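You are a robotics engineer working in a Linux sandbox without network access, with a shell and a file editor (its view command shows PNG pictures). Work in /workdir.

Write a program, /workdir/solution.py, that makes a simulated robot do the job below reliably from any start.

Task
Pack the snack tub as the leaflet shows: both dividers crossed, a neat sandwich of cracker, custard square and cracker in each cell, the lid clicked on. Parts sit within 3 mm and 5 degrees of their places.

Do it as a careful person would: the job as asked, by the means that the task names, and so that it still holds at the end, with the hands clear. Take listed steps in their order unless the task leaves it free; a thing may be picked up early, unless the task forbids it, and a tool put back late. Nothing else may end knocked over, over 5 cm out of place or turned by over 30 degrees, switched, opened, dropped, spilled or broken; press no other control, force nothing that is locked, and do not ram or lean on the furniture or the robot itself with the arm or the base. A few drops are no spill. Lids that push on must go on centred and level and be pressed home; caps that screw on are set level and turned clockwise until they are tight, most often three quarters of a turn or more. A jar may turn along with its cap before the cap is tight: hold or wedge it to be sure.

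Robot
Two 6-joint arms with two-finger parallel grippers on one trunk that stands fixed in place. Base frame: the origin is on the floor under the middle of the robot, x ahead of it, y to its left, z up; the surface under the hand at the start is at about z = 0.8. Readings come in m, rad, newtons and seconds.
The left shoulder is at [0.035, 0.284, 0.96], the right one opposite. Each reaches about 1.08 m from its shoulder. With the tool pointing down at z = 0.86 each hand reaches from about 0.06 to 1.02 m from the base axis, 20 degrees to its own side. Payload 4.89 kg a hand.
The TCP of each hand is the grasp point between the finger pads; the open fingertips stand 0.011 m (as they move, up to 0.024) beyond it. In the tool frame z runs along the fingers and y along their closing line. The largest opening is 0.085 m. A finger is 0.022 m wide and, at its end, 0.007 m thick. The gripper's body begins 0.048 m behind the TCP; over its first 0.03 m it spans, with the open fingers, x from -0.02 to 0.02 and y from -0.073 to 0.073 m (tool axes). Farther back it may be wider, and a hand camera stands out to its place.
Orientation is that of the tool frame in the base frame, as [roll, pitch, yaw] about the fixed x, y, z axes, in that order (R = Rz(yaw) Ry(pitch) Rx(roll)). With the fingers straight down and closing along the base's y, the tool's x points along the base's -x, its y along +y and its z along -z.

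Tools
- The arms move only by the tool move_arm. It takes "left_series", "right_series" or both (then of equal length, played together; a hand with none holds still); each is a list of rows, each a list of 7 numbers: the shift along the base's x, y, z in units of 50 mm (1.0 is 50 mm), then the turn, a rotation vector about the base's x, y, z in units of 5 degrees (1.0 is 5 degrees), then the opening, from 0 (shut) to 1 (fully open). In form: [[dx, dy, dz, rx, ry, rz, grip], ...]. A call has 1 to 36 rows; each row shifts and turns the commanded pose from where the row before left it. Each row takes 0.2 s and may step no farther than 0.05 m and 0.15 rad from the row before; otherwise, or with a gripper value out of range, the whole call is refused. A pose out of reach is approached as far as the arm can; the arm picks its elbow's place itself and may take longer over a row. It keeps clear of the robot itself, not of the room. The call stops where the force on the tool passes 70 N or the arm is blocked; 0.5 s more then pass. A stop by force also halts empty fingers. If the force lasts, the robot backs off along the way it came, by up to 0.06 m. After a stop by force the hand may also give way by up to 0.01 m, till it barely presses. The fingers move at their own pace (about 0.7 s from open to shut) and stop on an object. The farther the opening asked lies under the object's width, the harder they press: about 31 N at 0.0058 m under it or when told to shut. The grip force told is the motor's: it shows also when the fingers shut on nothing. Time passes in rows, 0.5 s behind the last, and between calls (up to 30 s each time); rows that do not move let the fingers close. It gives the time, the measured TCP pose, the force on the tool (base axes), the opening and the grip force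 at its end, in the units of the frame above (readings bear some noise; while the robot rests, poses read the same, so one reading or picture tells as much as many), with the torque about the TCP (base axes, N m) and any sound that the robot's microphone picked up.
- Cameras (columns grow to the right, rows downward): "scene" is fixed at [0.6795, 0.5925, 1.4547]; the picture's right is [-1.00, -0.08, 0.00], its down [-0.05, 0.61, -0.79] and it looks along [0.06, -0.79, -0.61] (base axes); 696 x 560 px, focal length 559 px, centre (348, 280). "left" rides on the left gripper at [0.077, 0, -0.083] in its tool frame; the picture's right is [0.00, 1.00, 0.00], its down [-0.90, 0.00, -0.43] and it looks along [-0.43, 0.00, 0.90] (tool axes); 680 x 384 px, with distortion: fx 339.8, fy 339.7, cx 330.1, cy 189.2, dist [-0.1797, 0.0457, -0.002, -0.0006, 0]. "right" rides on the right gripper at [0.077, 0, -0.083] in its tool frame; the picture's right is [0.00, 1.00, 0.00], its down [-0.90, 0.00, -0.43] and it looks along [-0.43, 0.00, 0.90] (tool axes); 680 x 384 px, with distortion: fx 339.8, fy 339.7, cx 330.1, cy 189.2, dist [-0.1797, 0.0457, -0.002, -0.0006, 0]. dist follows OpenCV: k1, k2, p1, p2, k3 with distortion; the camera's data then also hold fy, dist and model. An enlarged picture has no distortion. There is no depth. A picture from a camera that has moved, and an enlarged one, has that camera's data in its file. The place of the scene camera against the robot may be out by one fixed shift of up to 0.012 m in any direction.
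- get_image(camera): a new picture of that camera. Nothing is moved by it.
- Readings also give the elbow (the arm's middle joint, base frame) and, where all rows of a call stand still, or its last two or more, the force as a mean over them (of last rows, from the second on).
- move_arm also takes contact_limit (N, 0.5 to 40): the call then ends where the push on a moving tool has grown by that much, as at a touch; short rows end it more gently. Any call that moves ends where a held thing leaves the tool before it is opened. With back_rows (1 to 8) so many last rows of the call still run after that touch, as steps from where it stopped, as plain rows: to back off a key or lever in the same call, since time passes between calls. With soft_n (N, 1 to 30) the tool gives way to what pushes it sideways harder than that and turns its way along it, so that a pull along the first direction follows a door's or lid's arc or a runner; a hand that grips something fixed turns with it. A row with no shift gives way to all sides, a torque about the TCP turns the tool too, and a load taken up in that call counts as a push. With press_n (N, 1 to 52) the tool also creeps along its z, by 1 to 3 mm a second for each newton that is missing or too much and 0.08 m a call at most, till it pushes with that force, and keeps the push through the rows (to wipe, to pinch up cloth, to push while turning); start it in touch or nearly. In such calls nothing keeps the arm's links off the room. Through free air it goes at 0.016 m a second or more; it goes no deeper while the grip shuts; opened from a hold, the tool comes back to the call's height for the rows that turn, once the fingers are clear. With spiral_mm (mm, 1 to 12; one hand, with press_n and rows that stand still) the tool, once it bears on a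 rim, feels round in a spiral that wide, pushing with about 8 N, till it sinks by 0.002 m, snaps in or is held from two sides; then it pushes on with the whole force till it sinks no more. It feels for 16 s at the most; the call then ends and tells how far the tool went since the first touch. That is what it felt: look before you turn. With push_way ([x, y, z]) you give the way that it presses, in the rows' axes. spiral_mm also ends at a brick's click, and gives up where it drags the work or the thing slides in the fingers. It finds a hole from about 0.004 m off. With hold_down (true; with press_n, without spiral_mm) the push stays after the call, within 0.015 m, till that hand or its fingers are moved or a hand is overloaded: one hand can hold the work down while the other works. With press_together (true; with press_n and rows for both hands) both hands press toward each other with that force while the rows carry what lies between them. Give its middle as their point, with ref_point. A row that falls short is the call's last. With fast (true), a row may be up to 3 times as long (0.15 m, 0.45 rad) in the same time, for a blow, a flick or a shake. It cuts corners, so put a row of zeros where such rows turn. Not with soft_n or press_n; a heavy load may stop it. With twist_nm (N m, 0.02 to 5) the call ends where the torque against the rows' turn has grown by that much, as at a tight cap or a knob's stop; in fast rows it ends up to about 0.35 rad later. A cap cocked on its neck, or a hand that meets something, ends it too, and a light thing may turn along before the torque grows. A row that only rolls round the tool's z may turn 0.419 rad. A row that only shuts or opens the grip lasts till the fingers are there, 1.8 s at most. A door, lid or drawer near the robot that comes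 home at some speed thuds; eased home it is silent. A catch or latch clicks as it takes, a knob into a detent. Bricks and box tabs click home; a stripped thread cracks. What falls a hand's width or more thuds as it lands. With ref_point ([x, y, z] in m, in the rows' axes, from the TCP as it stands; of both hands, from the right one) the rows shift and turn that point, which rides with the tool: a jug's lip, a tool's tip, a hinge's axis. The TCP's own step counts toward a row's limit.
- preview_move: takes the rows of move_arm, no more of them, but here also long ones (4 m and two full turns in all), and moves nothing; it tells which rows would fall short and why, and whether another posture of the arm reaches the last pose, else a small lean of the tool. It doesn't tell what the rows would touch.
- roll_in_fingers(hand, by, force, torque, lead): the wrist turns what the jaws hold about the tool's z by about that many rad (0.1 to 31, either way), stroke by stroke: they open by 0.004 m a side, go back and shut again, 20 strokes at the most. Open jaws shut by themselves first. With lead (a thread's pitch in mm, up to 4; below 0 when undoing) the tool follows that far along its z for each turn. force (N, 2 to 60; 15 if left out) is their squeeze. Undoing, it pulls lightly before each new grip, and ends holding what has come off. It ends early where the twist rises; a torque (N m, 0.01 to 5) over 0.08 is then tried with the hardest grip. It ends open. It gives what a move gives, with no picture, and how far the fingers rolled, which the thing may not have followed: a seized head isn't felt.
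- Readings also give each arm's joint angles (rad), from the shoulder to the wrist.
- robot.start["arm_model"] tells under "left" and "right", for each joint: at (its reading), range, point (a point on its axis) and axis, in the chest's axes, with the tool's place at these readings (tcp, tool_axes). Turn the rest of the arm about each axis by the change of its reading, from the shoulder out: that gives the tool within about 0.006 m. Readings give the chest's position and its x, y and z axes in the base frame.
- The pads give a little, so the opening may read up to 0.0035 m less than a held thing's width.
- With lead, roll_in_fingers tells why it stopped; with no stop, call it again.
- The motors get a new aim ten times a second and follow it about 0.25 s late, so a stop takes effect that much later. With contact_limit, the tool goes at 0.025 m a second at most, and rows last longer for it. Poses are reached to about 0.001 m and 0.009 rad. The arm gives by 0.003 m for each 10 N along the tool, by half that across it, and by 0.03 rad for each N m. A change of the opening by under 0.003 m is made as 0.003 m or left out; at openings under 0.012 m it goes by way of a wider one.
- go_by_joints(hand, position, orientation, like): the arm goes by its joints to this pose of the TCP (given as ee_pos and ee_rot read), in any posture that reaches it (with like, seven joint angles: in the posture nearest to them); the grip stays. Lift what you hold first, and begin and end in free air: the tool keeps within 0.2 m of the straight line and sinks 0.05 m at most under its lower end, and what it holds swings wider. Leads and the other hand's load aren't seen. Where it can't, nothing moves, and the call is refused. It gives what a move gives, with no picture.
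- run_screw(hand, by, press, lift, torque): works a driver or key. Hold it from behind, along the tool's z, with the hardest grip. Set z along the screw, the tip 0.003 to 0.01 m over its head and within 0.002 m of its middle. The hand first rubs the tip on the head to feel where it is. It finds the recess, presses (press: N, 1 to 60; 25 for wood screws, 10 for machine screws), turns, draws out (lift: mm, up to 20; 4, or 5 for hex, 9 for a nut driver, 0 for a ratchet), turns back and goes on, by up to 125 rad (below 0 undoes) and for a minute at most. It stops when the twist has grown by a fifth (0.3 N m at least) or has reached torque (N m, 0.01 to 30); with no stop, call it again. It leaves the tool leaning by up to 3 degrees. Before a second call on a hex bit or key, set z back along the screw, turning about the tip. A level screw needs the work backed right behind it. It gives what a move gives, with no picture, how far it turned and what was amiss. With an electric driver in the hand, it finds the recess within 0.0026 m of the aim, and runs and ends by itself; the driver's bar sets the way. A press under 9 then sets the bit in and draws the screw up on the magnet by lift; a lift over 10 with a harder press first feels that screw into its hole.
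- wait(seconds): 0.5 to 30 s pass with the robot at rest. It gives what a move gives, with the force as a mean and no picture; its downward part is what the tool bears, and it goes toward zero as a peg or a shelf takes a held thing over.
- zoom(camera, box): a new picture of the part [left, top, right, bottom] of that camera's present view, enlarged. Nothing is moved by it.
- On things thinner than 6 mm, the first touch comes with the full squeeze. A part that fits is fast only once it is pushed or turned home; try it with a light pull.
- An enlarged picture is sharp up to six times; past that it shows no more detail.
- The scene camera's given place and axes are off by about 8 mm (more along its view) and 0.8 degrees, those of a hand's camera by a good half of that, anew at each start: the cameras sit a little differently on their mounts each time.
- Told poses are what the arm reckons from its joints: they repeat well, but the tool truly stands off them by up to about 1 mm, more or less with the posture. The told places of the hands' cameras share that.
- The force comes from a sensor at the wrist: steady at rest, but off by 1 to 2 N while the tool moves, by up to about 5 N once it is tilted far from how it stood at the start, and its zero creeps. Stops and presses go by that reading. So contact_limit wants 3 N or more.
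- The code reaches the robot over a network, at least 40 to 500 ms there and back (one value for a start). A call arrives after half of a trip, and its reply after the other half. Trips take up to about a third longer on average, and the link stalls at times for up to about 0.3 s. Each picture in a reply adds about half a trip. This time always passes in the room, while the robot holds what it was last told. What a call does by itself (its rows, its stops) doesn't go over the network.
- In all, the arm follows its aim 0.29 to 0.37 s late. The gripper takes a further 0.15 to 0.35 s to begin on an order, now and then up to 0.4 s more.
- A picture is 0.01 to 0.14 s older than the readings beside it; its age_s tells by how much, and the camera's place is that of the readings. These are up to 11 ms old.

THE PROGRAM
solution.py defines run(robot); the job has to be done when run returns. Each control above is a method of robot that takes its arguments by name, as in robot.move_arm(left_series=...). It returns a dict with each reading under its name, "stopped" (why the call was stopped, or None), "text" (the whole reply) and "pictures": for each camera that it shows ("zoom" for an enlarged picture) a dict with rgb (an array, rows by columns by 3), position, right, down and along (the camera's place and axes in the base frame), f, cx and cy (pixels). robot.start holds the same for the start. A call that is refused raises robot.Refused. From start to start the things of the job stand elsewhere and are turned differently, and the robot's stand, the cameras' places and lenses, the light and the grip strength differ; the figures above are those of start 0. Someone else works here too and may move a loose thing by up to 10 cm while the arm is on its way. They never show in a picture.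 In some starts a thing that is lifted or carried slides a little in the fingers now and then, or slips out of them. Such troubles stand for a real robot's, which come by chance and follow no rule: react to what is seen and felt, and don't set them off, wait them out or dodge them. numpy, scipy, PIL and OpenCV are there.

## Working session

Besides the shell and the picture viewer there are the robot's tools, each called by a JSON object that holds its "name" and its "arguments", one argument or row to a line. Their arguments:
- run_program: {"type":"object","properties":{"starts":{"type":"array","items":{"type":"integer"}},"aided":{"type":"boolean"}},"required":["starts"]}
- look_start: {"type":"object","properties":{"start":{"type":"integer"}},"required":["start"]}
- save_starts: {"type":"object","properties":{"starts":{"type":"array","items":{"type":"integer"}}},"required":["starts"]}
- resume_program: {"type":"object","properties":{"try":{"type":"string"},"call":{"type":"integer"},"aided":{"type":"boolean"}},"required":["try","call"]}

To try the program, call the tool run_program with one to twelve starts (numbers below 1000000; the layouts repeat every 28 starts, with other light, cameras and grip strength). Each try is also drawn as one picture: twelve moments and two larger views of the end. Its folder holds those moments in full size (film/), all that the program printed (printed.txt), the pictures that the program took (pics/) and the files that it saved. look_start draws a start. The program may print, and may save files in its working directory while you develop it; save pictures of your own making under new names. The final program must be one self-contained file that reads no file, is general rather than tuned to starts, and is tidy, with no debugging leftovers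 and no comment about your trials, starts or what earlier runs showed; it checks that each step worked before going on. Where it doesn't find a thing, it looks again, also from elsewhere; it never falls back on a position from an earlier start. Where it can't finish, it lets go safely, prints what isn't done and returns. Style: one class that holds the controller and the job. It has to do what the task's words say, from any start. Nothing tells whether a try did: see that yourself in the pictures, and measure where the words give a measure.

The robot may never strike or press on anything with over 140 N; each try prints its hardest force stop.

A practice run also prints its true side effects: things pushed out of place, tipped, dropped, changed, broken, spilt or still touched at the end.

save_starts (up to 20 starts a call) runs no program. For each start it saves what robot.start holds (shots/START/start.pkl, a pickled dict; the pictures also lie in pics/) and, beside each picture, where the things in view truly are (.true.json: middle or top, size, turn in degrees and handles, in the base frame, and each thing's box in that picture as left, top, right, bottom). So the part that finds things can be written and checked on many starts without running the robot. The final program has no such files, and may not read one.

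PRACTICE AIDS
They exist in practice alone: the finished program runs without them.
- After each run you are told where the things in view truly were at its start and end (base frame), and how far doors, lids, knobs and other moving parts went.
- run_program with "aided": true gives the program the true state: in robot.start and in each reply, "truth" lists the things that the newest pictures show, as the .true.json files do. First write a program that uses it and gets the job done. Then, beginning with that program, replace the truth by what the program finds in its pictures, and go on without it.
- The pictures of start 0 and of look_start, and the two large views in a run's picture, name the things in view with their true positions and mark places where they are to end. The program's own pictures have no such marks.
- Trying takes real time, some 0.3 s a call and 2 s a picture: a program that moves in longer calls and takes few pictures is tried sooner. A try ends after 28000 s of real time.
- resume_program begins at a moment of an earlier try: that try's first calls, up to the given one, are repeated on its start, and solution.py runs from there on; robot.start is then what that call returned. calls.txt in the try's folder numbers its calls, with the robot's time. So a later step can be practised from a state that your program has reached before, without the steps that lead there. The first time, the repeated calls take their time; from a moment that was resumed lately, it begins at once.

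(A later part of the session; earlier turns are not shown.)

```bash
cd /workdir; cat src/c_fit.py
```

```text
# ---------------------------------------------------------------- parts and their looks

def part(name, size, top=0.0, count=1, corner=0.0, bevel=(0, 0), hue=(0, 0), spread=(1, 1), cue=(0, 0, 0)):
    """A box with rounded corners and edges (bevel: top, foot). top: how far over the table to look
    for it; hue: log(R/G), log(G/B) against the table's colour; cue: weights of R, G, B that
    rise from its surroundings into the part."""
    return SimpleNamespace(name=name, size=np.array(size), top=TABLE_Z + top, count=count, corner=corner,
                           bevel=bevel, hue=np.array(hue), spread=np.array(spread), cue=np.array(cue, np.float32),
                           thin=size[1] < 0.01, plate=size[2] < 0.004, period=90.0 if size[0] == size[1] else 180.0)


TUB = part("tub", (0.1966, 0.1466, 0.046), 0.030, 1, 0.009, (0.0008, 0.003),
           (-0.105, -0.25), (0.06, 0.10), (-0.25, -0.75, 1))
LID = part("lid", (0.205, 0.155, 0.012), 0.016, 1, 0.013, (0.004, 0.001),
           (-0.60, 0.17), (0.32, 0.20), (-0.7, 1, -0.3))
CRACKER = part("cracker", (0.0609, 0.0609, 0.0056), 0.0194, 8, 0.005, (0.001, 0.0017),
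               (0.09, 0.37), (0.065, 0.16), (0.3, 0.9, -1))
CUSTARD = part("custard square", (0.0569, 0.0569, 0.011), 0.016, 4, 0.004, (0.001, 0.0017),
               (-0.05, 0.27), (0.045, 0.16), (-0.5, 1.2, -0.6))
WHITE = dict(hue=(-0.07, -0.11), spread=(0.05, 0.06), cue=(-0.3, 0.3, 0.6))
LONG = part("long divider", (0.1896, 0.003, 0.030), 0.038, **WHITE)
SHORT = part("short divider", (0.1394, 0.003, 0.030), 0.038, **WHITE)
FALLEN = {kind.name: part("fallen " + kind.name, kind.size[[0, 2, 1]], kind.size[1], **WHITE) for kind in (LONG, SHORT)}
BOARD = part("board", (0.170, 0.130, 0.008), 0.008, hue=(-0.70, -0.60), spread=(0.40, 0.25))
STAND = part("divider stand", (0.120, 0.100, 0.016), hue=(0.16, 0.23), spread=(0.08, 0.17))


def on_any_ground(kind):
    """The same part, with any step in colour counting as its edge."""
    return SimpleNamespace(**{**vars(kind), "cue": None})


def hues(rgb):
    logs = np.log(np.maximum(rgb, 0) + 3.0)
    return np.stack([logs[..., 0] - logs[..., 1], logs[..., 1] - logs[..., 2]], -1)


def table_colour(views):
    """The commonest beige in the views, with green as 1: it serves as the white point."""
    pixels = np.concatenate([cv2.blur(v.rgb, (5, 5))[::4, ::4][v.clear[::4, ::4] > 0] for v in views])
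    found = hues(pixels[(pixels[:, 1] > 80) & (pixels.max(1) < 240)])
    centre = np.array([0.10, 0.18])
    for width in (0.08, 0.06, 0.04, 0.03, 0.03, 0.03):
        weights = np.exp(-0.5 * (((found - centre) / [0.6 * width, width]) ** 2).sum(1)) + 1e-12
        centre = weights @ found / weights.sum()
    return np.array([np.exp(centre[0]), 1.0, np.exp(-centre[1])], np.float32)


def likeness(view, kind):
    """How well each pixel's colour matches the part, from 0 to 1."""
    if kind.name not in view.cues:
        smooth = cv2.GaussianBlur(view.rgb, (0, 0), 1.0)
        off = (((hues(smooth) - kind.hue) / kind.spread) ** 2).sum(2)
        dark = 0.6 * view.light if kind.thin else 30
        lit = np.clip((smooth.max(2) - dark) / 20, 0, 1)
        view.cues[kind.name] = (lit / (1 + off ** 3)).astype(np.float32)
    return view.cues[kind.name]


def footprint(kind, pose, margin=0.0):
    """The corners of the part's outline on the table."""
    half = kind.size[:2] / 2 + margin
    return apply(pose, [[half[0] * a, half[1] * b, 0] for a, b in ((1, 1), (-1, 1), (-1, -1), (1, -1))])[:, :2]


def distance_to(kind, pose, points):
    """Signed distance of points from a part's box."""
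    beyond = abs(apply(inverse(pose), points)) - kind.size / 2
    return np.linalg.norm(np.maximum(beyond, 0), axis=-1) + np.minimum(beyond.max(-1), 0)


def hide_part(view, kind, pose, margin=3):
    view.clear[silhouette_mask(view, apply(pose, box_corners(-kind.size / 2, kind.size / 2)), margin)] = 0


def mosaic(views, images, grid):
    """The images laid onto a plane, near views weighing most, and where any of them shows it."""
    total, weights = 0.0, 0.0
    for view, image in zip(views, images):
        pixels, local = project(view, grid), apply(inverse(view.pose), grid)
        weight = sample(view.clear, pixels) * (local[..., 2] > 0.02) / (local ** 2).sum(2) ** 3
        weight *= ~is_behind(view, grid, view.screens)
        total, weights = total + sample(image, pixels) * weight, weights + weight
    return (total / (weights + 1e-9)).astype(np.float32), (weights > 0).astype(np.float32)


def propose(views, kind, top, low, high, least):
    """Level poses, with the part's top at that height, where its colour fills its outline."""
    step = 0.0015 if kind.thin else 0.002 if kind.size[0] < 0.1 else 0.004
    middle, radius = np.add(low, high) / 2, np.linalg.norm(np.subtract(high, low)) / 2 + kind.size[0] / 2
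    grid = plane_grid(middle - radius, middle + radius, step, top)
    contents = (CRACKER, CUSTARD) if kind is TUB else ()
    alike, seen = mosaic(views, [likeness(view, kind) + sum(0.5 * likeness(view, food) for food in contents)
                                 for view in views], grid)
    bright, _ = mosaic(views, [view.rgb @ kind.cue / view.light for view in views], grid)
    layers = np.dstack([alike, seen, bright])
    size, hub = len(grid), (len(grid) - 1) / 2
    length, width = (2 * np.round((kind.size[:2] / step - 1) / 2) + 1).astype(int)
    best, best_yaw = np.zeros(seen.shape, np.float32), np.zeros(seen.shape)

    def total(image, rows, columns):
        return cv2.boxFilter(image, -1, (int(columns), int(rows)), normalize=False, borderType=cv2.BORDER_CONSTANT)

    def share(sums):
        return sums[..., 0] / (sums[..., 1] + 0.5)

    for yaw in np.arange(0.0, kind.period, 1.0 if kind.thin else 5.0):
        warp = cv2.getRotationMatrix2D((hub, hub), -yaw, 1.0)
        turned = cv2.warpAffine(layers, warp, (size, size))
        if kind.thin:
            # The top edge is a bright ridge whose white stops at both ends.
            line = cv2.blur(turned[..., 2], (1, 5))
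            ridge = np.clip((line - np.maximum(np.roll(line, 3, 1), np.roll(line, -3, 1))) / 0.05, 0, 1)
            body = total(np.dstack([ridge * turned[..., 0], turned[..., 1]]), length, 1)
            stub, end = total(turned[..., 0] + 0.6 * (1 - turned[..., 1]), 7, 1) / 7, length // 2
            stops = [np.roll(stub, way * (end - 5), 0) - np.roll(stub, way * (end + 6), 0) for way in (1, -1)]
            score = share(body) * (0.75 + 0.75 * np.minimum(*stops))
            cover = body[..., 1] / length
        else:
            body = total(turned, length, width)
            ring = total(turned, length + 8, width + 8) - body
            score = share(body) - share(ring)
            cover = np.minimum(body[..., 1] / (length * width), ring[..., 1] / (8 * (length + width + 8)))
        score = score * np.clip((cover - 0.4) / 0.35, 0, 1) * (0.7 + 0.3 * cover)
        score = cv2.warpAffine(score.astype(np.float32), warp, (size, size), flags=cv2.WARP_INVERSE_MAP)
        best_yaw[score > best] = yaw
        best = np.maximum(best, score)
    best *= ((grid[..., :2] >= low) & (grid[..., :2] <= high)).all(2)
    found = []
    while best.max() > least and len(found) < kind.count + 3:
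        i, j = np.unravel_index(best.argmax(), best.shape)
        pose = flat_pose(*grid[i, j, :2], max(top - kind.size[2] / 2, TABLE_Z + kind.size[2] / 2), best_yaw[i, j])
        found.append((float(best[i, j]), pose))
        best[(abs(apply(inverse(pose), grid)[..., :2]) < np.maximum(0.8 * kind.size[:2], 0.02)).all(2)] = 0
    return found


# ---------------------------------------------------------------- fitting outlines

def outline(view, kind, pose):
    """Points on the part's contour as the camera sees it: place, direction, outward normal, side."""
    eye = apply(inverse(pose), view.pose[:3, 3])
    rows = []
    for side, (axis, sign) in enumerate(((0, 1), (0, -1), (1, 1), (1, -1))):
        other = 1 - axis
        span = max(kind.size[other] / 2 - kind.corner - 0.002, 0.0)
        faces_eye = bool(sign * eye[axis] > kind.size[axis] / 2)
        if kind.thin and faces_eye and axis == 0:
            continue
        faces_eye &= not kind.thin
        half = kind.size / 2 - kind.bevel[faces_eye]
        level = np.sign(eye[2]) * (-1 if faces_eye else 1)
        count = int(np.clip(2 * span / 0.003, 1, 40))
        for offset in np.linspace(-span, span, count) if count > 1 else [0.0]:
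            point, way, out = np.zeros(3), np.zeros(3), np.zeros(3)
            point[axis], point[other], point[2] = sign * half[axis], offset, level * half[2]
            way[other], out[axis], out[2] = 1, sign, level
            rows.append((*point, *way, *out, side, faces_eye, kind.bevel[faces_eye]))
    rows = np.array(rows)
    points, ways, outs = apply(pose, rows[:, :3]), rows[:, 3:6] @ pose[:3, :3].T, rows[:, 6:9] @ pose[:3, :3].T
    normals = np.cross(points - view.pose[:3, 3], ways)
    normals *= (np.sign((normals * outs).sum(1)) / np.linalg.norm(normals, axis=1))[:, None]
    return SimpleNamespace(points=points + rows[:, 11:] * normals, ways=ways, normals=normals,
                           side=rows[:, 9].astype(int), foot=rows[:, 10] > 0)


def edge_profiles(view, kind, edges, offsets):
    """For each contour point, how steeply the part's cue falls at each outward offset."""
    width = 0.001 if kind.corner else 0.0008
    spots = edges.points[:, None] + offsets[None, :, None] * edges.normals[:, None]
    pixels = [project(view, spots + slide * edges.ways[:, None]) for slide in (-width, 0, width)]
    colours = np.mean([sample(view.rgb, p) for p in pixels], 0)
    clear = np.min([sample(view.clear, p) for p in pixels], 0) > 0.99
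    clear &= ~is_behind(view, spots, view.screens)
    step = offsets[1] - offsets[0]
    pixel = step / np.median(np.linalg.norm(np.diff(pixels[1], axis=1), axis=2)).clip(1e-3)
    sigma = max(1.1 * pixel / step, 0.8)
    colours = cv2.GaussianBlur(colours, (2 * int(3 * sigma) + 1, 1), sigma, borderType=cv2.BORDER_REPLICATE)
    steps = -np.gradient(colours, axis=1) * sigma * 2.5 / view.light
    fall = np.linalg.norm(steps, axis=2) / 2 if kind.cue is None else steps @ kind.cue
    clear = cv2.erode(clear.astype(np.uint8), np.ones((1, 2 * int(2 * sigma) + 1))) > 0
    return fall * clear, clear, pixel


def search_pose(views, kind, pose, shift, swing):
    """Slides and turns the outline over the pictures to where most of it lies on edges."""
    shift = np.array([shift, shift, 0.0] if np.isscalar(shift) else shift)
    step = max(shift.max() / 12, 0.0005)
    lever = np.linalg.norm(kind.size[:2]) / 2
    extent = 1.5 * shift.max() + np.radians(swing) * lever + 0.003
    offsets = np.arange(-extent, extent, step / 2)
    slides = [np.arange(-reach, reach + 1e-9, step) for reach in shift]
    turns = np.radians(np.linspace(-swing, swing, 2 * int(np.radians(swing) * lever / step / 1.5) + 1)) if swing else [0]
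    trials = np.stack(np.meshgrid(*slides, turns, indexing="ij"), -1).reshape(-1, 4)
    score = np.zeros(len(trials))
    for view in views:
        edges = outline(view, kind, pose)
        fall, clear, _ = edge_profiles(view, kind, edges, offsets)
        fall = np.tanh(np.maximum(fall, 0) / 0.12) + 0.15 * ~clear
        sides = np.bincount(edges.side)[edges.side]
        swung = (np.cross(pose[:3, 2], edges.points - pose[:3, 3]) * edges.normals).sum(1)
        rates = np.column_stack([edges.normals @ pose[:3, :3], swung])
        for row, rate, weight in zip(fall, rates, np.sqrt(sides.max() / sides)):
            score += weight * np.interp(trials @ rate, offsets, row)
    best = trials[score.argmax()]
    return pose @ flat_pose(*best[:3], np.degrees(best[3]))


def find_edges(view, kind, pose, window, growth=0.0):
    """The contour points with the offset and the trust of the edge found near each."""
    edges = outline(view, kind, pose)
    edges.points += growth * edges.normals
    offsets = np.arange(-window - 0.003, window + 0.003, 0.0002)
    fall, clear, pixel = edge_profiles(view, kind, edges, offsets)
    window = max(window, 1.5 * pixel)
    index = (fall * np.exp(-0.5 * (offsets / window) ** 2))[:, 1:-1].argmax(1) + 1
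    rows = np.arange(len(fall))
    for _ in range(4):
        index = np.clip(index + np.sign(fall[rows, index + 1] - fall[rows, index - 1]).astype(int)
                        * (fall[rows, index] < np.maximum(fall[rows, index + 1], fall[rows, index - 1])),
                        1, len(offsets) - 2)
    before, peak, after = fall[rows, index - 1], fall[rows, index], fall[rows, index + 1]
    edges.offset = offsets[index] + 0.0001 * (before - after) / np.minimum(before - 2 * peak + after, -1e-9)
    edges.visible = clear[:, abs(offsets) < 0.0008].all(1)
    found = edges.visible & (peak > 0.02) & (peak >= np.maximum(before, after)) & (before * after > 0)
    edges.offset[~found] = 0
    edges.found, edges.pixel, edges.strength = found, pixel, np.tanh(peak / 0.12)
    edges.trust = found * np.clip(peak / 0.08, 0, 1) * np.where(edges.foot, 0.5, 1.0) / max(0.4 * pixel, 0.0002)
    return edges


def freedom(x=1e-6, y=1e-6, z=1e-6, roll=1e-6, pitch=1e-6, yaw=1e-6):
    """How far a pose may be expected to be off along and about the part's own axes."""
    return np.array([x, y, z, roll, pitch, yaw])


LEVEL = freedom(0.02, 0.02, yaw=0.3)
FREE = freedom(0.02, 0.02, 0.01, 0.2, 0.2, 0.3)


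def fit_pose(views, kind, pose, spread, shift=0.0, swing=0.0):
    """Fits the part's outline to the pictures. spread is its freedom; shift and swing widen the
    search. The outline may also grow or shrink a little, since light and blur shift all edges alike."""
    prior, growth, spread = pose, 0.0, np.append(spread, 0.0003)
    if np.any(shift):
        pose = search_pose(views, kind, pose, shift, swing)
    loose = spread[3:5].max() > 0.05 or spread[2] > 0.003
    for window in ((0.003, 0.002) if loose else ()) + (0.0015, 0.001, 0.0007):
        found = [find_edges(view, kind, pose, window, growth) for view in views]
        points, normals, offsets, trust = (np.concatenate([getattr(e, key) for e in found])
                                           for key in ("points", "normals", "offset", "trust"))
        pixel = np.concatenate([np.full(len(e.points), e.pixel) for e in found])
        local, facing = apply(inverse(pose), points), normals @ pose[:3, :3]
        rates = np.column_stack([facing, np.cross(local, facing), np.ones(len(local))])
        drift = inverse(prior) @ pose
        drift = np.concatenate([drift[:3, 3], Rotation.from_matrix(drift[:3, :3]).as_rotvec(), [growth]])
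        twist = np.zeros(7)
        for scale in (2.0, 1.0, 0.6, 0.4):
            miss = (offsets - rates @ twist) / np.maximum(scale * window, 0.6 * pixel)
            weights = 0.25 * trust ** 2 / (1 + miss ** 2) ** 2
            normal = rates.T @ (rates * weights[:, None]) + np.diag(spread ** -2.0)
            twist = np.linalg.solve(normal, rates.T @ (weights * offsets) - drift / spread ** 2)
        pose, growth = pose @ small_move(twist[:6]), growth + twist[6]
    miss = offsets - rates @ twist
    visible, hit, strength = (np.concatenate([getattr(e, key) for e in found]) for key in ("visible", "found", "strength"))
    agree = hit & (abs(miss) < np.maximum(0.0007, pixel))
    support, strength = np.array([agree.sum(), strength[agree].sum()]) / max(visible.sum(), 1)
    return SimpleNamespace(pose=pose, seen=visible.mean(), support=support, strength=strength,
                           merit=strength - 100 * abs(growth))


def fit_loose(views, kind, pose, shift=0.0, swing=0.0):
    """Fits a part that may lie aslant; one that is nearly level is taken to be level."""
    fit = fit_pose(views, kind, pose, FREE, shift, swing)
    sag = np.sin(np.radians(tilt_of(fit.pose))) * kind.size[0] / 2
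    if sag > 0.0042:
        return fit
    level = fit_pose(views, kind, flat_pose(*fit.pose[:3, 3], yaw_of(fit.pose)), freedom(0.02, 0.02, 0.01, yaw=0.3))
    return level if sag < 0.0019 or level.support > fit.support - 0.03 else fit


def in_sight(view, kind, pose):
    """The share of the part's top that the view shows."""
    spots = apply(pose, plane_grid(-kind.size / 2, kind.size / 2 + 1e-6, kind.size[0] / 6, kind.size[2] / 2))
    return float(np.mean(sample(view.clear, project(view, spots)) * (apply(inverse(view.pose), spots)[..., 2] > 0.02)))


def in_stand(views, pose):
    """Whether the stand's wood shows on either side of a divider."""
    grid = apply(pose, plane_grid((-0.045, -0.02), (0.045, 0.02), 0.002, -0.005))
    return mosaic(views, [likeness(view, STAND) for view in views], grid)[0].mean() > 0.2


def detect(views, kind, low, high, last=None):
    """Poses of the parts of this kind that the views show in that area, the surest first.
    last: a pose where one was before."""
    proposals = propose(views, kind, kind.top, low, high, 0.1 if kind is TUB else 0.4)
    if kind is LID:
        proposals += propose(views, kind, TABLE_Z + 0.052, low, high, 0.4)
    if kind.thin:
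        # A plate that fits the other divider's length better is that one.
        for better, rival in propose(views, SHORT if kind is LONG else LONG, kind.top, low, high, 0.4):
            proposals = [(score, pose) for score, pose in proposals if score > better or distance_to(kind, pose, rival[:3, 3]) > 0.005]
    found = []
    for score, pose in [(0.3, last)] * (last is not None) + proposals:
        showing = [view for view in views if in_sight(view, kind, pose) > 0.4] or views
        if kind.thin:
            fit = fit_pose(showing, kind, pose, LEVEL, 0.012, 2)
            sure = fit.support > 0.3 and in_stand(showing, fit.pose)
        elif kind is TUB:
            plainest = max(views, key=lambda view: in_sight(view, kind, pose) - gap(view.pose, pose))
            rough = max((fit_pose([plainest], kind, pose @ flat_pose(0, 0, 0, yaw), LEVEL, 0.04, 8) for yaw in (0, 90)),
                        key=lambda fit: fit.support * fit.seen ** 0.5)
            fit = fit_pose(showing, kind, rough.pose, LEVEL, 0.005, 2)
            sure = score + max(fit.support, rough.support - 0.05) > 1.0
        else:
            rough = fit_pose(showing, kind, pose, FREE, 0.008, 6).pose if kind is LID else pose
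            fit = fit_loose(showing, kind, rough, 0.004 * (kind is not LID), 5)
            sure = fit.support > 0.45 and (kind is LID or score + fit.strength > 1.0)
        if sure and fit.seen > 0.25:
            found.append((fit.support + score, fit.pose))
    poses = []
    for _, pose in sorted(found, key=lambda item: -item[0]):
        if all(gap(pose, other) > 0.03 for other in poses):
            poses.append(pose)
    return poses


def colour_evidence(view, kind, grid, solids, others):
    """For points in space, how far the view speaks for (+) or against (-) the part being there.
    Other parts that look like it explain their own colour, and solids may hide it."""
    alike = cv2.dilate(likeness(view, kind), np.ones((7, 7) if kind.thin else (1, 1)))
    for other, pose in others:
        explained = silhouette_mask(view, apply(pose, box_corners(-other.size / 2, other.size / 2)), 3)
        alike[explained] = np.minimum(alike[explained], 0.5)
    points = grid.reshape(len(grid), -1, 3)
    evidence = sample(cv2.GaussianBlur((alike - 0.4) * view.clear, (0, 0), 3), project(view, points))
    return np.where(is_behind(view, points, solids), np.maximum(evidence, 0), evidence).reshape(grid.shape[:-1])


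def surface(kind):
    """Points spread over a part's six faces, with the outward area that each stands for."""
    counts = np.clip(np.round(kind.size / 0.009), 1, 10).astype(int)
    points, areas = [], []
    for axis in range(3):
        for side in (1, -1):
            ticks = [[side / 2] if k == axis else (np.arange(count) + 0.5) / count - 0.5 for k, count in enumerate(counts)]
            face = np.stack(np.meshgrid(*ticks), -1).reshape(-1, 3) * kind.size
            points += list(face)
            areas += [side * np.eye(3)[axis] * kind.size.prod() / kind.size[axis] / len(face)] * len(face)
    return np.array(points), np.array(areas)


def swarm(views, kind, spot, solids, others):
    """Likely poses, at any slant, of a part near a spot: a swarm climbs toward those whose
    silhouettes best cover its colour."""
    step, reach = (0.0025, 0.11) if kind.size[0] < 0.1 else (0.004, 0.19)
    low = np.array([spot[0] - reach, spot[1] - reach, TABLE_Z - 0.01])
    shape = np.array([2 * reach, 2 * reach, 0.04 + 0.4 * reach]) // step
    grid = low + step * np.moveaxis(np.indices(shape.astype(int)), 0, -1)
    evidence = np.stack([colour_evidence(view, kind, grid, solids, others) for view in views], -1)
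    sunk = np.any([distance_to(other, at, grid) < -0.002 for other, at in solids], 0)
    evidence[sunk] = evidence[:, :, -1] = -0.4
    seeds = np.maximum(evidence.mean(-1), 0).ravel() ** 3
    if not seeds.any():
        return []
    points, areas = surface(kind)
    eyes = np.array([view.pose[:3, 3] for view in views])

    def merit(positions, rotations):
        axes = rotations.as_matrix().transpose(0, 2, 1)
        cells = np.clip(np.round((positions[:, None] + points @ axes - low) / step), 0, shape - 1).astype(int)
        sights = eyes - positions[:, None]
        sights /= np.linalg.norm(sights, axis=2, keepdims=True) ** 3
        return (evidence[tuple(cells.T)].swapaxes(0, 1) * np.maximum(areas @ axes @ sights.transpose(0, 2, 1), 0)).sum((1, 2))

    random = np.random.default_rng(0)
    positions = grid.reshape(-1, 3)[random.choice(len(seeds), 4000, p=seeds / seeds.sum())]
    rotations = Rotation.from_euler("zxz", random.random((4000, 3)) ** [1, 2, 1] * [360, 90, 360], degrees=True)
    best = np.argsort(-merit(positions, rotations))[:60]
    for spread in np.geomspace(0.007, 0.0007, 24):
        parents = np.repeat(best, 20)
        jumps = random.normal(0, spread, (len(parents), 6)) * (np.arange(len(parents)) % 20 > 0)[:, None]
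        positions = positions[parents] + jumps[:, :3]
        rotations = Rotation.from_rotvec(jumps[:, 3:] * 2 / kind.size[0]) * rotations[parents]
        merits = merit(positions, rotations)
        best = merits.reshape(-1, 20).argmax(1) + np.arange(0, len(parents), 20)
        best = best[np.argsort(-merits[best])][:max(len(best) - 3, 8)]
    return [pose_of(position, axes if axes[2, 2] > 0 else axes @ turn("x", 180))
            for position, axes in zip(positions[best], rotations[best].as_matrix())]


def search_fallen(views, kind, spot, solids, others):
    """The best outline fit of a part that lies aslant near a spot; None if nothing shows.
    Of a divider that is still on edge, only the upper edge is white."""
    poses = swarm(views, kind, spot, solids, others)
    if kind.plate:
        edge = part("edge", kind.size[[0, 2, 2]], **WHITE)
        for pose in swarm(views, edge, spot, solids, others)[:3]:
            pose = pose_of(pose[:3, 3], turn("ZY", [yaw_of(pose), -np.degrees(np.arcsin(pose[2, 0]))]))
            pose = fit_pose(views, edge, pose, freedom(0.02, 0.01, 0.01, pitch=0.1, yaw=0.1), (0.02, 0.003, 0.003)).pose
            poses += [pose @ pose_of([0, 0, 0], turn("x", roll)) @ pose_of([0, (edge.size[1] - kind.size[1]) / 2, 0])
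                      for roll in (60, 75, 90, 105, 120)]
        kind = on_any_ground(kind)
        poses += [search_pose(views, kind, fit_pose(views, kind, pose, FREE).pose, (0.04, 0, 0), 0) for pose in poses]
    fits = [fit_loose(views, kind, fit_pose(views, kind, pose, FREE).pose) for pose in poses]
    fits = [fit for fit in fits if fit.seen > 0.2 and all(distance_to(*other, fit.pose[:3, 3]) > 0.001 for other in others)]
    return max(fits, key=lambda fit: fit.strength, default=None)


def slot_side(views, kind, pose):
    """To which side (1 or -1, along its y) the slot of a fallen divider opens."""
    across, contrasts = np.arange(-0.012, 0.0121, 0.0005), {1: 0.0, -1: 0.0}
    for view in views:
        face = np.sign(apply(inverse(pose), view.pose[:3, 3])[2]) * kind.size[2] / 2
        for side in contrasts:
            spots = apply(pose, [[[x, side * y, face] for x in across] for y in np.arange(0.004, 0.012, 0.001)])
            strip = sample(view.rgb, project(view, spots)) / view.light
            if sample(view.clear, project(view, spots)).all():
                contrasts[side] += np.linalg.norm(np.median(strip - np.median(strip, 1, keepdims=True), 0), axis=1)[12:-12].max()
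    return max(contrasts, key=contrasts.get)


def end_offset(view, kind, pose):
    """How far along its x a divider, seen end-on over the blue tub, lies from the pose."""
    way = np.sign(apply(inverse(pose), view.pose[:3, 3])[0])
    offsets = np.arange(-0.020, 0.014, 0.0002)
    spots = [[[way * (kind.size[0] / 2 + offset), aside, -kind.size[2] / 2] for offset in offsets]
             for aside in (-0.007, 0.007, -0.001, 0.0, 0.001)]
    cue = sample(view.rgb, project(view, apply(pose, spots))) @ [0.5, 0.5, -0.8]
    contrast = cue[2:].max(0) - cue[:2].mean(0)
    body = np.median(contrast[:30])
    if body < 0.06 * view.light:
        return 0.0
    return way * offsets[np.cumsum(np.clip(contrast / body, 0, 1) - 0.5).argmax()]
```

```bash
cd /workdir; cat src/d_plan.py
```

```text
# ---------------------------------------------------------------- reach

PACKER, HELPER = "right", "left"
ARM_BASE = {"right": np.array([0.06, -0.42, 0.96]), "left": np.array([0.06, 0.42, 0.96])}
LONGEST_SPAN = 0.808
WIDEST_YAW = 128.0
CAMERA = pose_of([0.077, 0.0, -0.083], turn("y", -25.486) @ turn("z", 90))


def span(hand, positions, rotation):
    """How far upper arm and forearm must span for the tool to stand at each position."""
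    along = rotation[:, 2]
    wrist = np.asarray(positions) - 0.242 * along - ARM_BASE[hand]
    aside = np.arcsin(0.134 / np.hypot(wrist[..., 0], wrist[..., 1])) * (1 if hand == "right" else -1)
    heading = np.arctan2(wrist[..., 1], wrist[..., 0]) - aside
    ahead = np.stack([np.cos(heading), np.sin(heading), 0 * heading], -1)
    link = np.cross(along, np.cross(UP, ahead))
    wrist = wrist - 0.1 * link / np.linalg.norm(link, axis=-1, keepdims=True)
    return np.hypot((wrist * ahead).sum(-1), wrist[..., 2])


def reaches(hand, tool):
    return abs(tool_yaw(tool)) < WIDEST_YAW and span(hand, tool[:3, 3], tool[:3, :3]) <= LONGEST_SPAN


def hands_by_distance(pose):
    return sorted(ARM_BASE, key=lambda hand: np.linalg.norm(pose[:3, 3] - ARM_BASE[hand]) + 0.1 * (hand == HELPER))


def drawn_in(hand, tool):
    """The pose, moved toward the arm's base as far as it is out of reach."""
    inward = (ARM_BASE[hand] - tool[:3, 3]) * [1, 1, 0]
    while (excess := span(hand, tool[:3, 3], tool[:3, :3]) - LONGEST_SPAN - 0.002) > 0:
        tool = shifted(tool, inward / np.linalg.norm(inward) * (excess + 0.0002))
    return tool


def viewpoint(target, yaw, lean, distance, roll=0.0):
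    """The tool pose whose camera looks at the target from that distance."""
    camera = pose_of(target, tool_rotation(yaw, lean, roll) @ CAMERA[:3, :3])
    return camera @ pose_of([0, 0, -distance]) @ inverse(CAMERA)


# ---------------------------------------------------------------- places and grasps

RIM_Z = TABLE_Z + TUB.size[2]
TUB_FLOOR, TUB_WALL, RIB_HEIGHT = 0.0036, 0.003, 0.022
LEANS = (0.0, 5.0, 10.0, 15.0, 20.0)
ROUGH_LEANS = (30.0, -10.0, -20.0, -30.0, -40.0, -50.0, -60.0)
HANDLE = np.array([0.071, 0.014, 0.016])
RACK = part("rack", (0.340, 0.135, 0.014))
SLAT_PLACES = (-0.135, -0.045, 0.045, 0.135)
TABLE = part("table", (4.0, 4.0, 0.1)), pose_of([0, 0, TABLE_Z - 0.05])
HAND_BOXES = [((-0.020, 0, -0.078), (0.020, 0.073, -0.048)), ((-0.045, 0, -0.250), (0.045, 0.060, -0.078)),
              ((0.030, 0, -0.120), (0.100, 0.025, -0.068))]
WALLS = [(part("wall", (TUB.size[axis], TUB_WALL, TUB.size[2])),
          flat_pose(0, 0, 0, 90 * axis) @ pose_of([0, side * (TUB.size[1 - axis] - TUB_WALL) / 2, 0]))
         for axis in (0, 1) for side in (1, -1)]
WALLS += [(part("floor", (*TUB.size[:2], TUB_FLOOR)), pose_of([0, 0, (TUB_FLOOR - TUB.size[2]) / 2]))]
PIECES = {TUB.name: WALLS,
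          RACK.name: [(part("slat", (0.038, *RACK.size[1:])), pose_of([x, 0, 0])) for x in SLAT_PLACES],
          STAND.name: [(part("rails", (STAND.size[0], 0.020, STAND.size[2])), pose_of([0, y, 0])) for y in (0.028, -0.028)]
          + [(part("foot", (*STAND.size[:2], 0.008)), pose_of([0, 0, -0.004]))]}


def place_in_tub(kind, x, y, over_floor, yaw):
    """A part's place in the tub's frame. The fingers close along the place's y."""
    return flat_pose(x, y, TUB_FLOOR + over_floor + (kind.size[2] - TUB.size[2]) / 2, yaw)


CELLS = [(x, y) for y in (0.036, -0.036) for x in (-0.0485, 0.0485)]
LAYERS = [(CRACKER, 0.0), (CUSTARD, CRACKER.size[2]), (CRACKER, CRACKER.size[2] + CUSTARD.size[2])]
STEPS = [(LONG, place_in_tub(LONG, 0, 0, 0, 0)), (SHORT, place_in_tub(SHORT, 0, 0, 0, 90))]
STEPS += [(kind, place_in_tub(kind, x, y, height, 90)) for kind, height in LAYERS for x, y in CELLS]
STEPS += [(LID, place_in_tub(LID, 0, 0, 0.034, 0))]


def is_at(kind, pose, goal, share=1.0):
    """Whether a part sits at its goal, within that share of the tolerance."""
    off = inverse(goal) @ pose
    return gap(pose, goal) < 0.0025 * share and abs(wrap(yaw_of(off), kind.period)) < 4 * share \
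        and -0.0045 < off[2, 3] < (0.0045 if kind.thin else 0.0025) and tilt_of(off) < (2 if kind.thin else 8)


def grasp(tips, yaw, lean, width, ready, squeezes, release, cost=0.0):
    """tool: the tool's pose in the part's frame; then the openings before, in and after the grip."""
    tool = pose_of(tips, tool_rotation(yaw, lean)) @ pose_of([0, 0, -tip_length(width)])
    return SimpleNamespace(tool=tool, width=width, ready=ready, squeezes=squeezes, release=release,
                           cost=cost + abs(lean) / 10)


def grasps(kind, rough=False):
    """The ways to hold a part; its symmetric turns come on top. Rough ones only serve to move it aside."""
    half = kind.size / 2
    for lean in LEANS + ROUGH_LEANS * rough:
        corner = 0.011 * np.sin(np.radians(abs(lean)))
        if kind is LID:
            yield grasp([0, 0, corner + 0.002 + half[2]], 90, lean, HANDLE[0], MAX_OPENING, (0.0,), 0.080)
        elif kind.thin:
            # Held off its middle, so that the camera sees the near end and the fingers miss the crossing.
            for ready, cost in ((0.022, 0.0), (0.013, 1.0)):
                yield grasp([-0.030 if kind is LONG else -0.020, 0, 0.001], 0, lean, kind.size[1], ready, (0.0,), 0.016, cost)
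        elif kind is TUB:
            for yaw, wall in ((0, half[1] - TUB_WALL / 2), (90, half[0] - TUB_WALL / 2)):
                for side in (1, -1):
                    for along in (0.0, 0.035, -0.035):
                        tips = turn("z", yaw) @ [along, side * wall, half[2] - 0.016]
                        yield grasp(tips, yaw, lean, TUB_WALL, 0.022, (0.0,), 0.018, 20 * abs(along) + yaw / 300)
        else:
            width = kind.size[1]
            squeezes = np.arange(width - 0.0015, 0.051, -0.0005) if kind is CUSTARD else (width - 0.0034,)
            heights = [(0.002 + corner, 0.0)] if kind is CUSTARD else [(0.0003 + corner / 2, 0.0), (0.0008 + corner, 0.6)]
            for height, dear in heights + [(half[2] - corner, 1.0), (2 * half[2] - 0.0035, 3.0)] * rough:
                for along in (0.0,) + ((0.015, 0.03, 0.045, half[0] - 0.011) if kind.plate else (0.01, -0.01, 0.02, -0.02)) * rough:
                    for room, cost in ((0.0085, 0.0), (0.0045, 0.5)) + ((0.003, 1.5),) * rough:
                        yield grasp([along, 0, height - half[2]], 0, lean, width, width + room, squeezes,
                                    width + 0.003, cost + dear + 6 * abs(along) / kind.size[0])


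def turns_of(pose, period):
    return [pose @ flat_pose(0, 0, 0, angle) for angle in np.arange(0, 360, period)]


def underside(kind, pose):
    return apply(pose, box_corners(-kind.size / 2, kind.size / 2))[:, 2].min()


def top_of(kind, pose):
    return 2 * pose[2, 3] - underside(kind, pose) + HANDLE[2] * (kind is LID)


def over_rim(kind, pose):
    """The part's pose just clear of the tub's rim."""
    return shifted(pose, UP * max(RIM_Z + 0.005 - underside(kind, pose), 0.0))


def way_in(kind, start, goal, tub):
    """Shifts from the goal to the waypoints by which food comes to its cell, square over a long wall."""
    (x, y), (goal_x, goal_y) = (apply(inverse(tub), pose[:3, 3])[:2] for pose in (start, goal))
    if kind.period > 90.0 or flat_gap(kind, goal, TUB, tub) > 0 or flat_gap(kind, start, TUB, tub) < 0:
        return []
    side = np.sign(y if abs(y) > 0.04 else apply(inverse(tub), ARM_BASE[PACKER])[1]) * (TUB.size[1] / 2 + 0.05)
    spots = [(x, side)] * bool(y / side < 1) + [(goal_x, side)]
    return [tub[:3, :2] @ [a - goal_x, b - goal_y] for a, b in spots]


def next_offset(misses):
    """The likeliest sideways offset of a groove, given the offsets at which it was missed."""
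    offsets = np.linspace(-0.004, 0.004, 81)
    belief = np.exp(-0.5 * (offsets / 0.0013) ** 2)
    for miss in misses:
        belief *= 1 - 0.9 * np.exp(-0.5 * ((offsets - miss) / 0.0007) ** 4)
    return offsets[belief.argmax()]


def box_gap(frame, boxes, solids):
    """The least gap between boxes (low and high corner) in a frame and any of the solids; below zero where they overlap."""
    if not solids:
        return np.inf
    poses = np.array([inverse(frame) @ pose for _, pose in solids])
    theirs = poses[:, :3, :3].swapaxes(1, 2)
    ours = np.broadcast_to(np.eye(3), theirs.shape)
    axes = np.concatenate([ours, theirs, np.cross(ours[:, :, None], theirs[:, None]).reshape(-1, 9, 3)], 1) + 1e-12
    axes = (axes / np.linalg.norm(axes, axis=2, keepdims=True)).swapaxes(1, 2)
    reach = abs(boxes[:, 1] - boxes[:, 0]) @ abs(axes) + np.array([[kind.size] for kind, _ in solids]) @ abs(theirs @ axes)
    return (abs((boxes.mean(1) - poses[:, None, :3, 3]) @ axes) - reach / 2).max(2).min()


def clearance(tool, opening, solids):
    boxes = np.array(finger_boxes(opening) + HAND_BOXES)
    return box_gap(tool, np.concatenate([boxes, boxes * [1, -1, 1]]), solids)


def standing_beside(kind, pose, solids):
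    """The solids that rise above what the part lies on."""
    return [(other, at) for other, at in solids if top_of(other, at) > pose[2, 3] - kind.size[2] / 2 + 0.003]


def way_out(kind, pose, solids):
    """A short, free shift and turn of a fallen divider that makes room for the fingers beside it."""
    beside, body = standing_beside(kind, pose, solids), np.array([[-kind.size / 2, kind.size / 2]])
    tight = min(box_gap(pose, body, beside), 0.003) - 0.001
    holds = [grasp([along, 0, -0.001], 0, 0, kind.size[1], kind.size[1] + 0.0085, (), 0)
             for along in np.linspace(-1, 1, 5) * (kind.size[0] / 2 - 0.011)]
    level = flat_pose(*pose[:3, 3], yaw_of(pose))
    twists = [np.array([*apply(level, spot)[:2] - level[:2, 3], 0, 0, 0, np.radians(swing)])
              for spot in plane_grid((-0.08, -0.06), (0.081, 0.061), 0.01, 0.0).reshape(-1, 3)
              for swing in (0, 20, -20) if np.linalg.norm(spot) > 0.005]

    def merit(twist):
        if any(box_gap(twisted(pose, share * twist), body, beside) < tight for share in np.linspace(1, 0.125, 8)):
            return -np.inf
        room = max(clearance(twisted(level, twist) @ hold.tool, hold.ready, beside) for hold in holds)
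        return min(room, 0.004) - 0.05 * np.linalg.norm(twist * [1, 1, 0, 0, 0, 0.05])

    best = max(twists, key=merit)
    if not np.isfinite(merit(best)):
        raise LookupError(f"the {kind.name} is wedged in")
    return best


def rim_points(kind, pose, margin=0.0):
    """Points all round a part's outline, at the height of its middle."""
    corners = footprint(kind, pose, margin)
    points = np.linspace(corners, np.roll(corners, 1, 0), 12).reshape(-1, 2)
    return np.column_stack([points, np.full(len(points), pose[2, 3])])


def flat_gap(kind, pose, other_kind, other):
    """The gap between two parts as seen from above; below zero where they overlap."""
    a, b = flat_pose(*pose[:2, 3], 0, yaw_of(pose)), flat_pose(*other[:2, 3], 0, yaw_of(other))
    return min(distance_to(other_kind, b, rim_points(kind, a)).min(), distance_to(kind, a, rim_points(other_kind, b)).min())


def packing_effort(hand, tub, shifts):
    """For the tub moved by each shift, how much the tool must lean to get to all its places."""
    needs = []
    for kind, place in STEPS[:6] + STEPS[-1:]:
        need = np.full(len(shifts), np.inf)
        for goal in turns_of(over_rim(kind, tub @ place), 180):
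            for hold in grasps(kind):
                tool = goal @ hold.tool
                if abs(tool_yaw(tool)) < WIDEST_YAW - 8:
                    within = span(hand, tool[:3, 3] + shifts, tool[:3, :3]) < LONGEST_SPAN - 0.006
                    need[within] = np.minimum(need[within], hold.cost)
        needs.append(need)
    return np.max(needs, 0) + np.mean(needs, 0)
```

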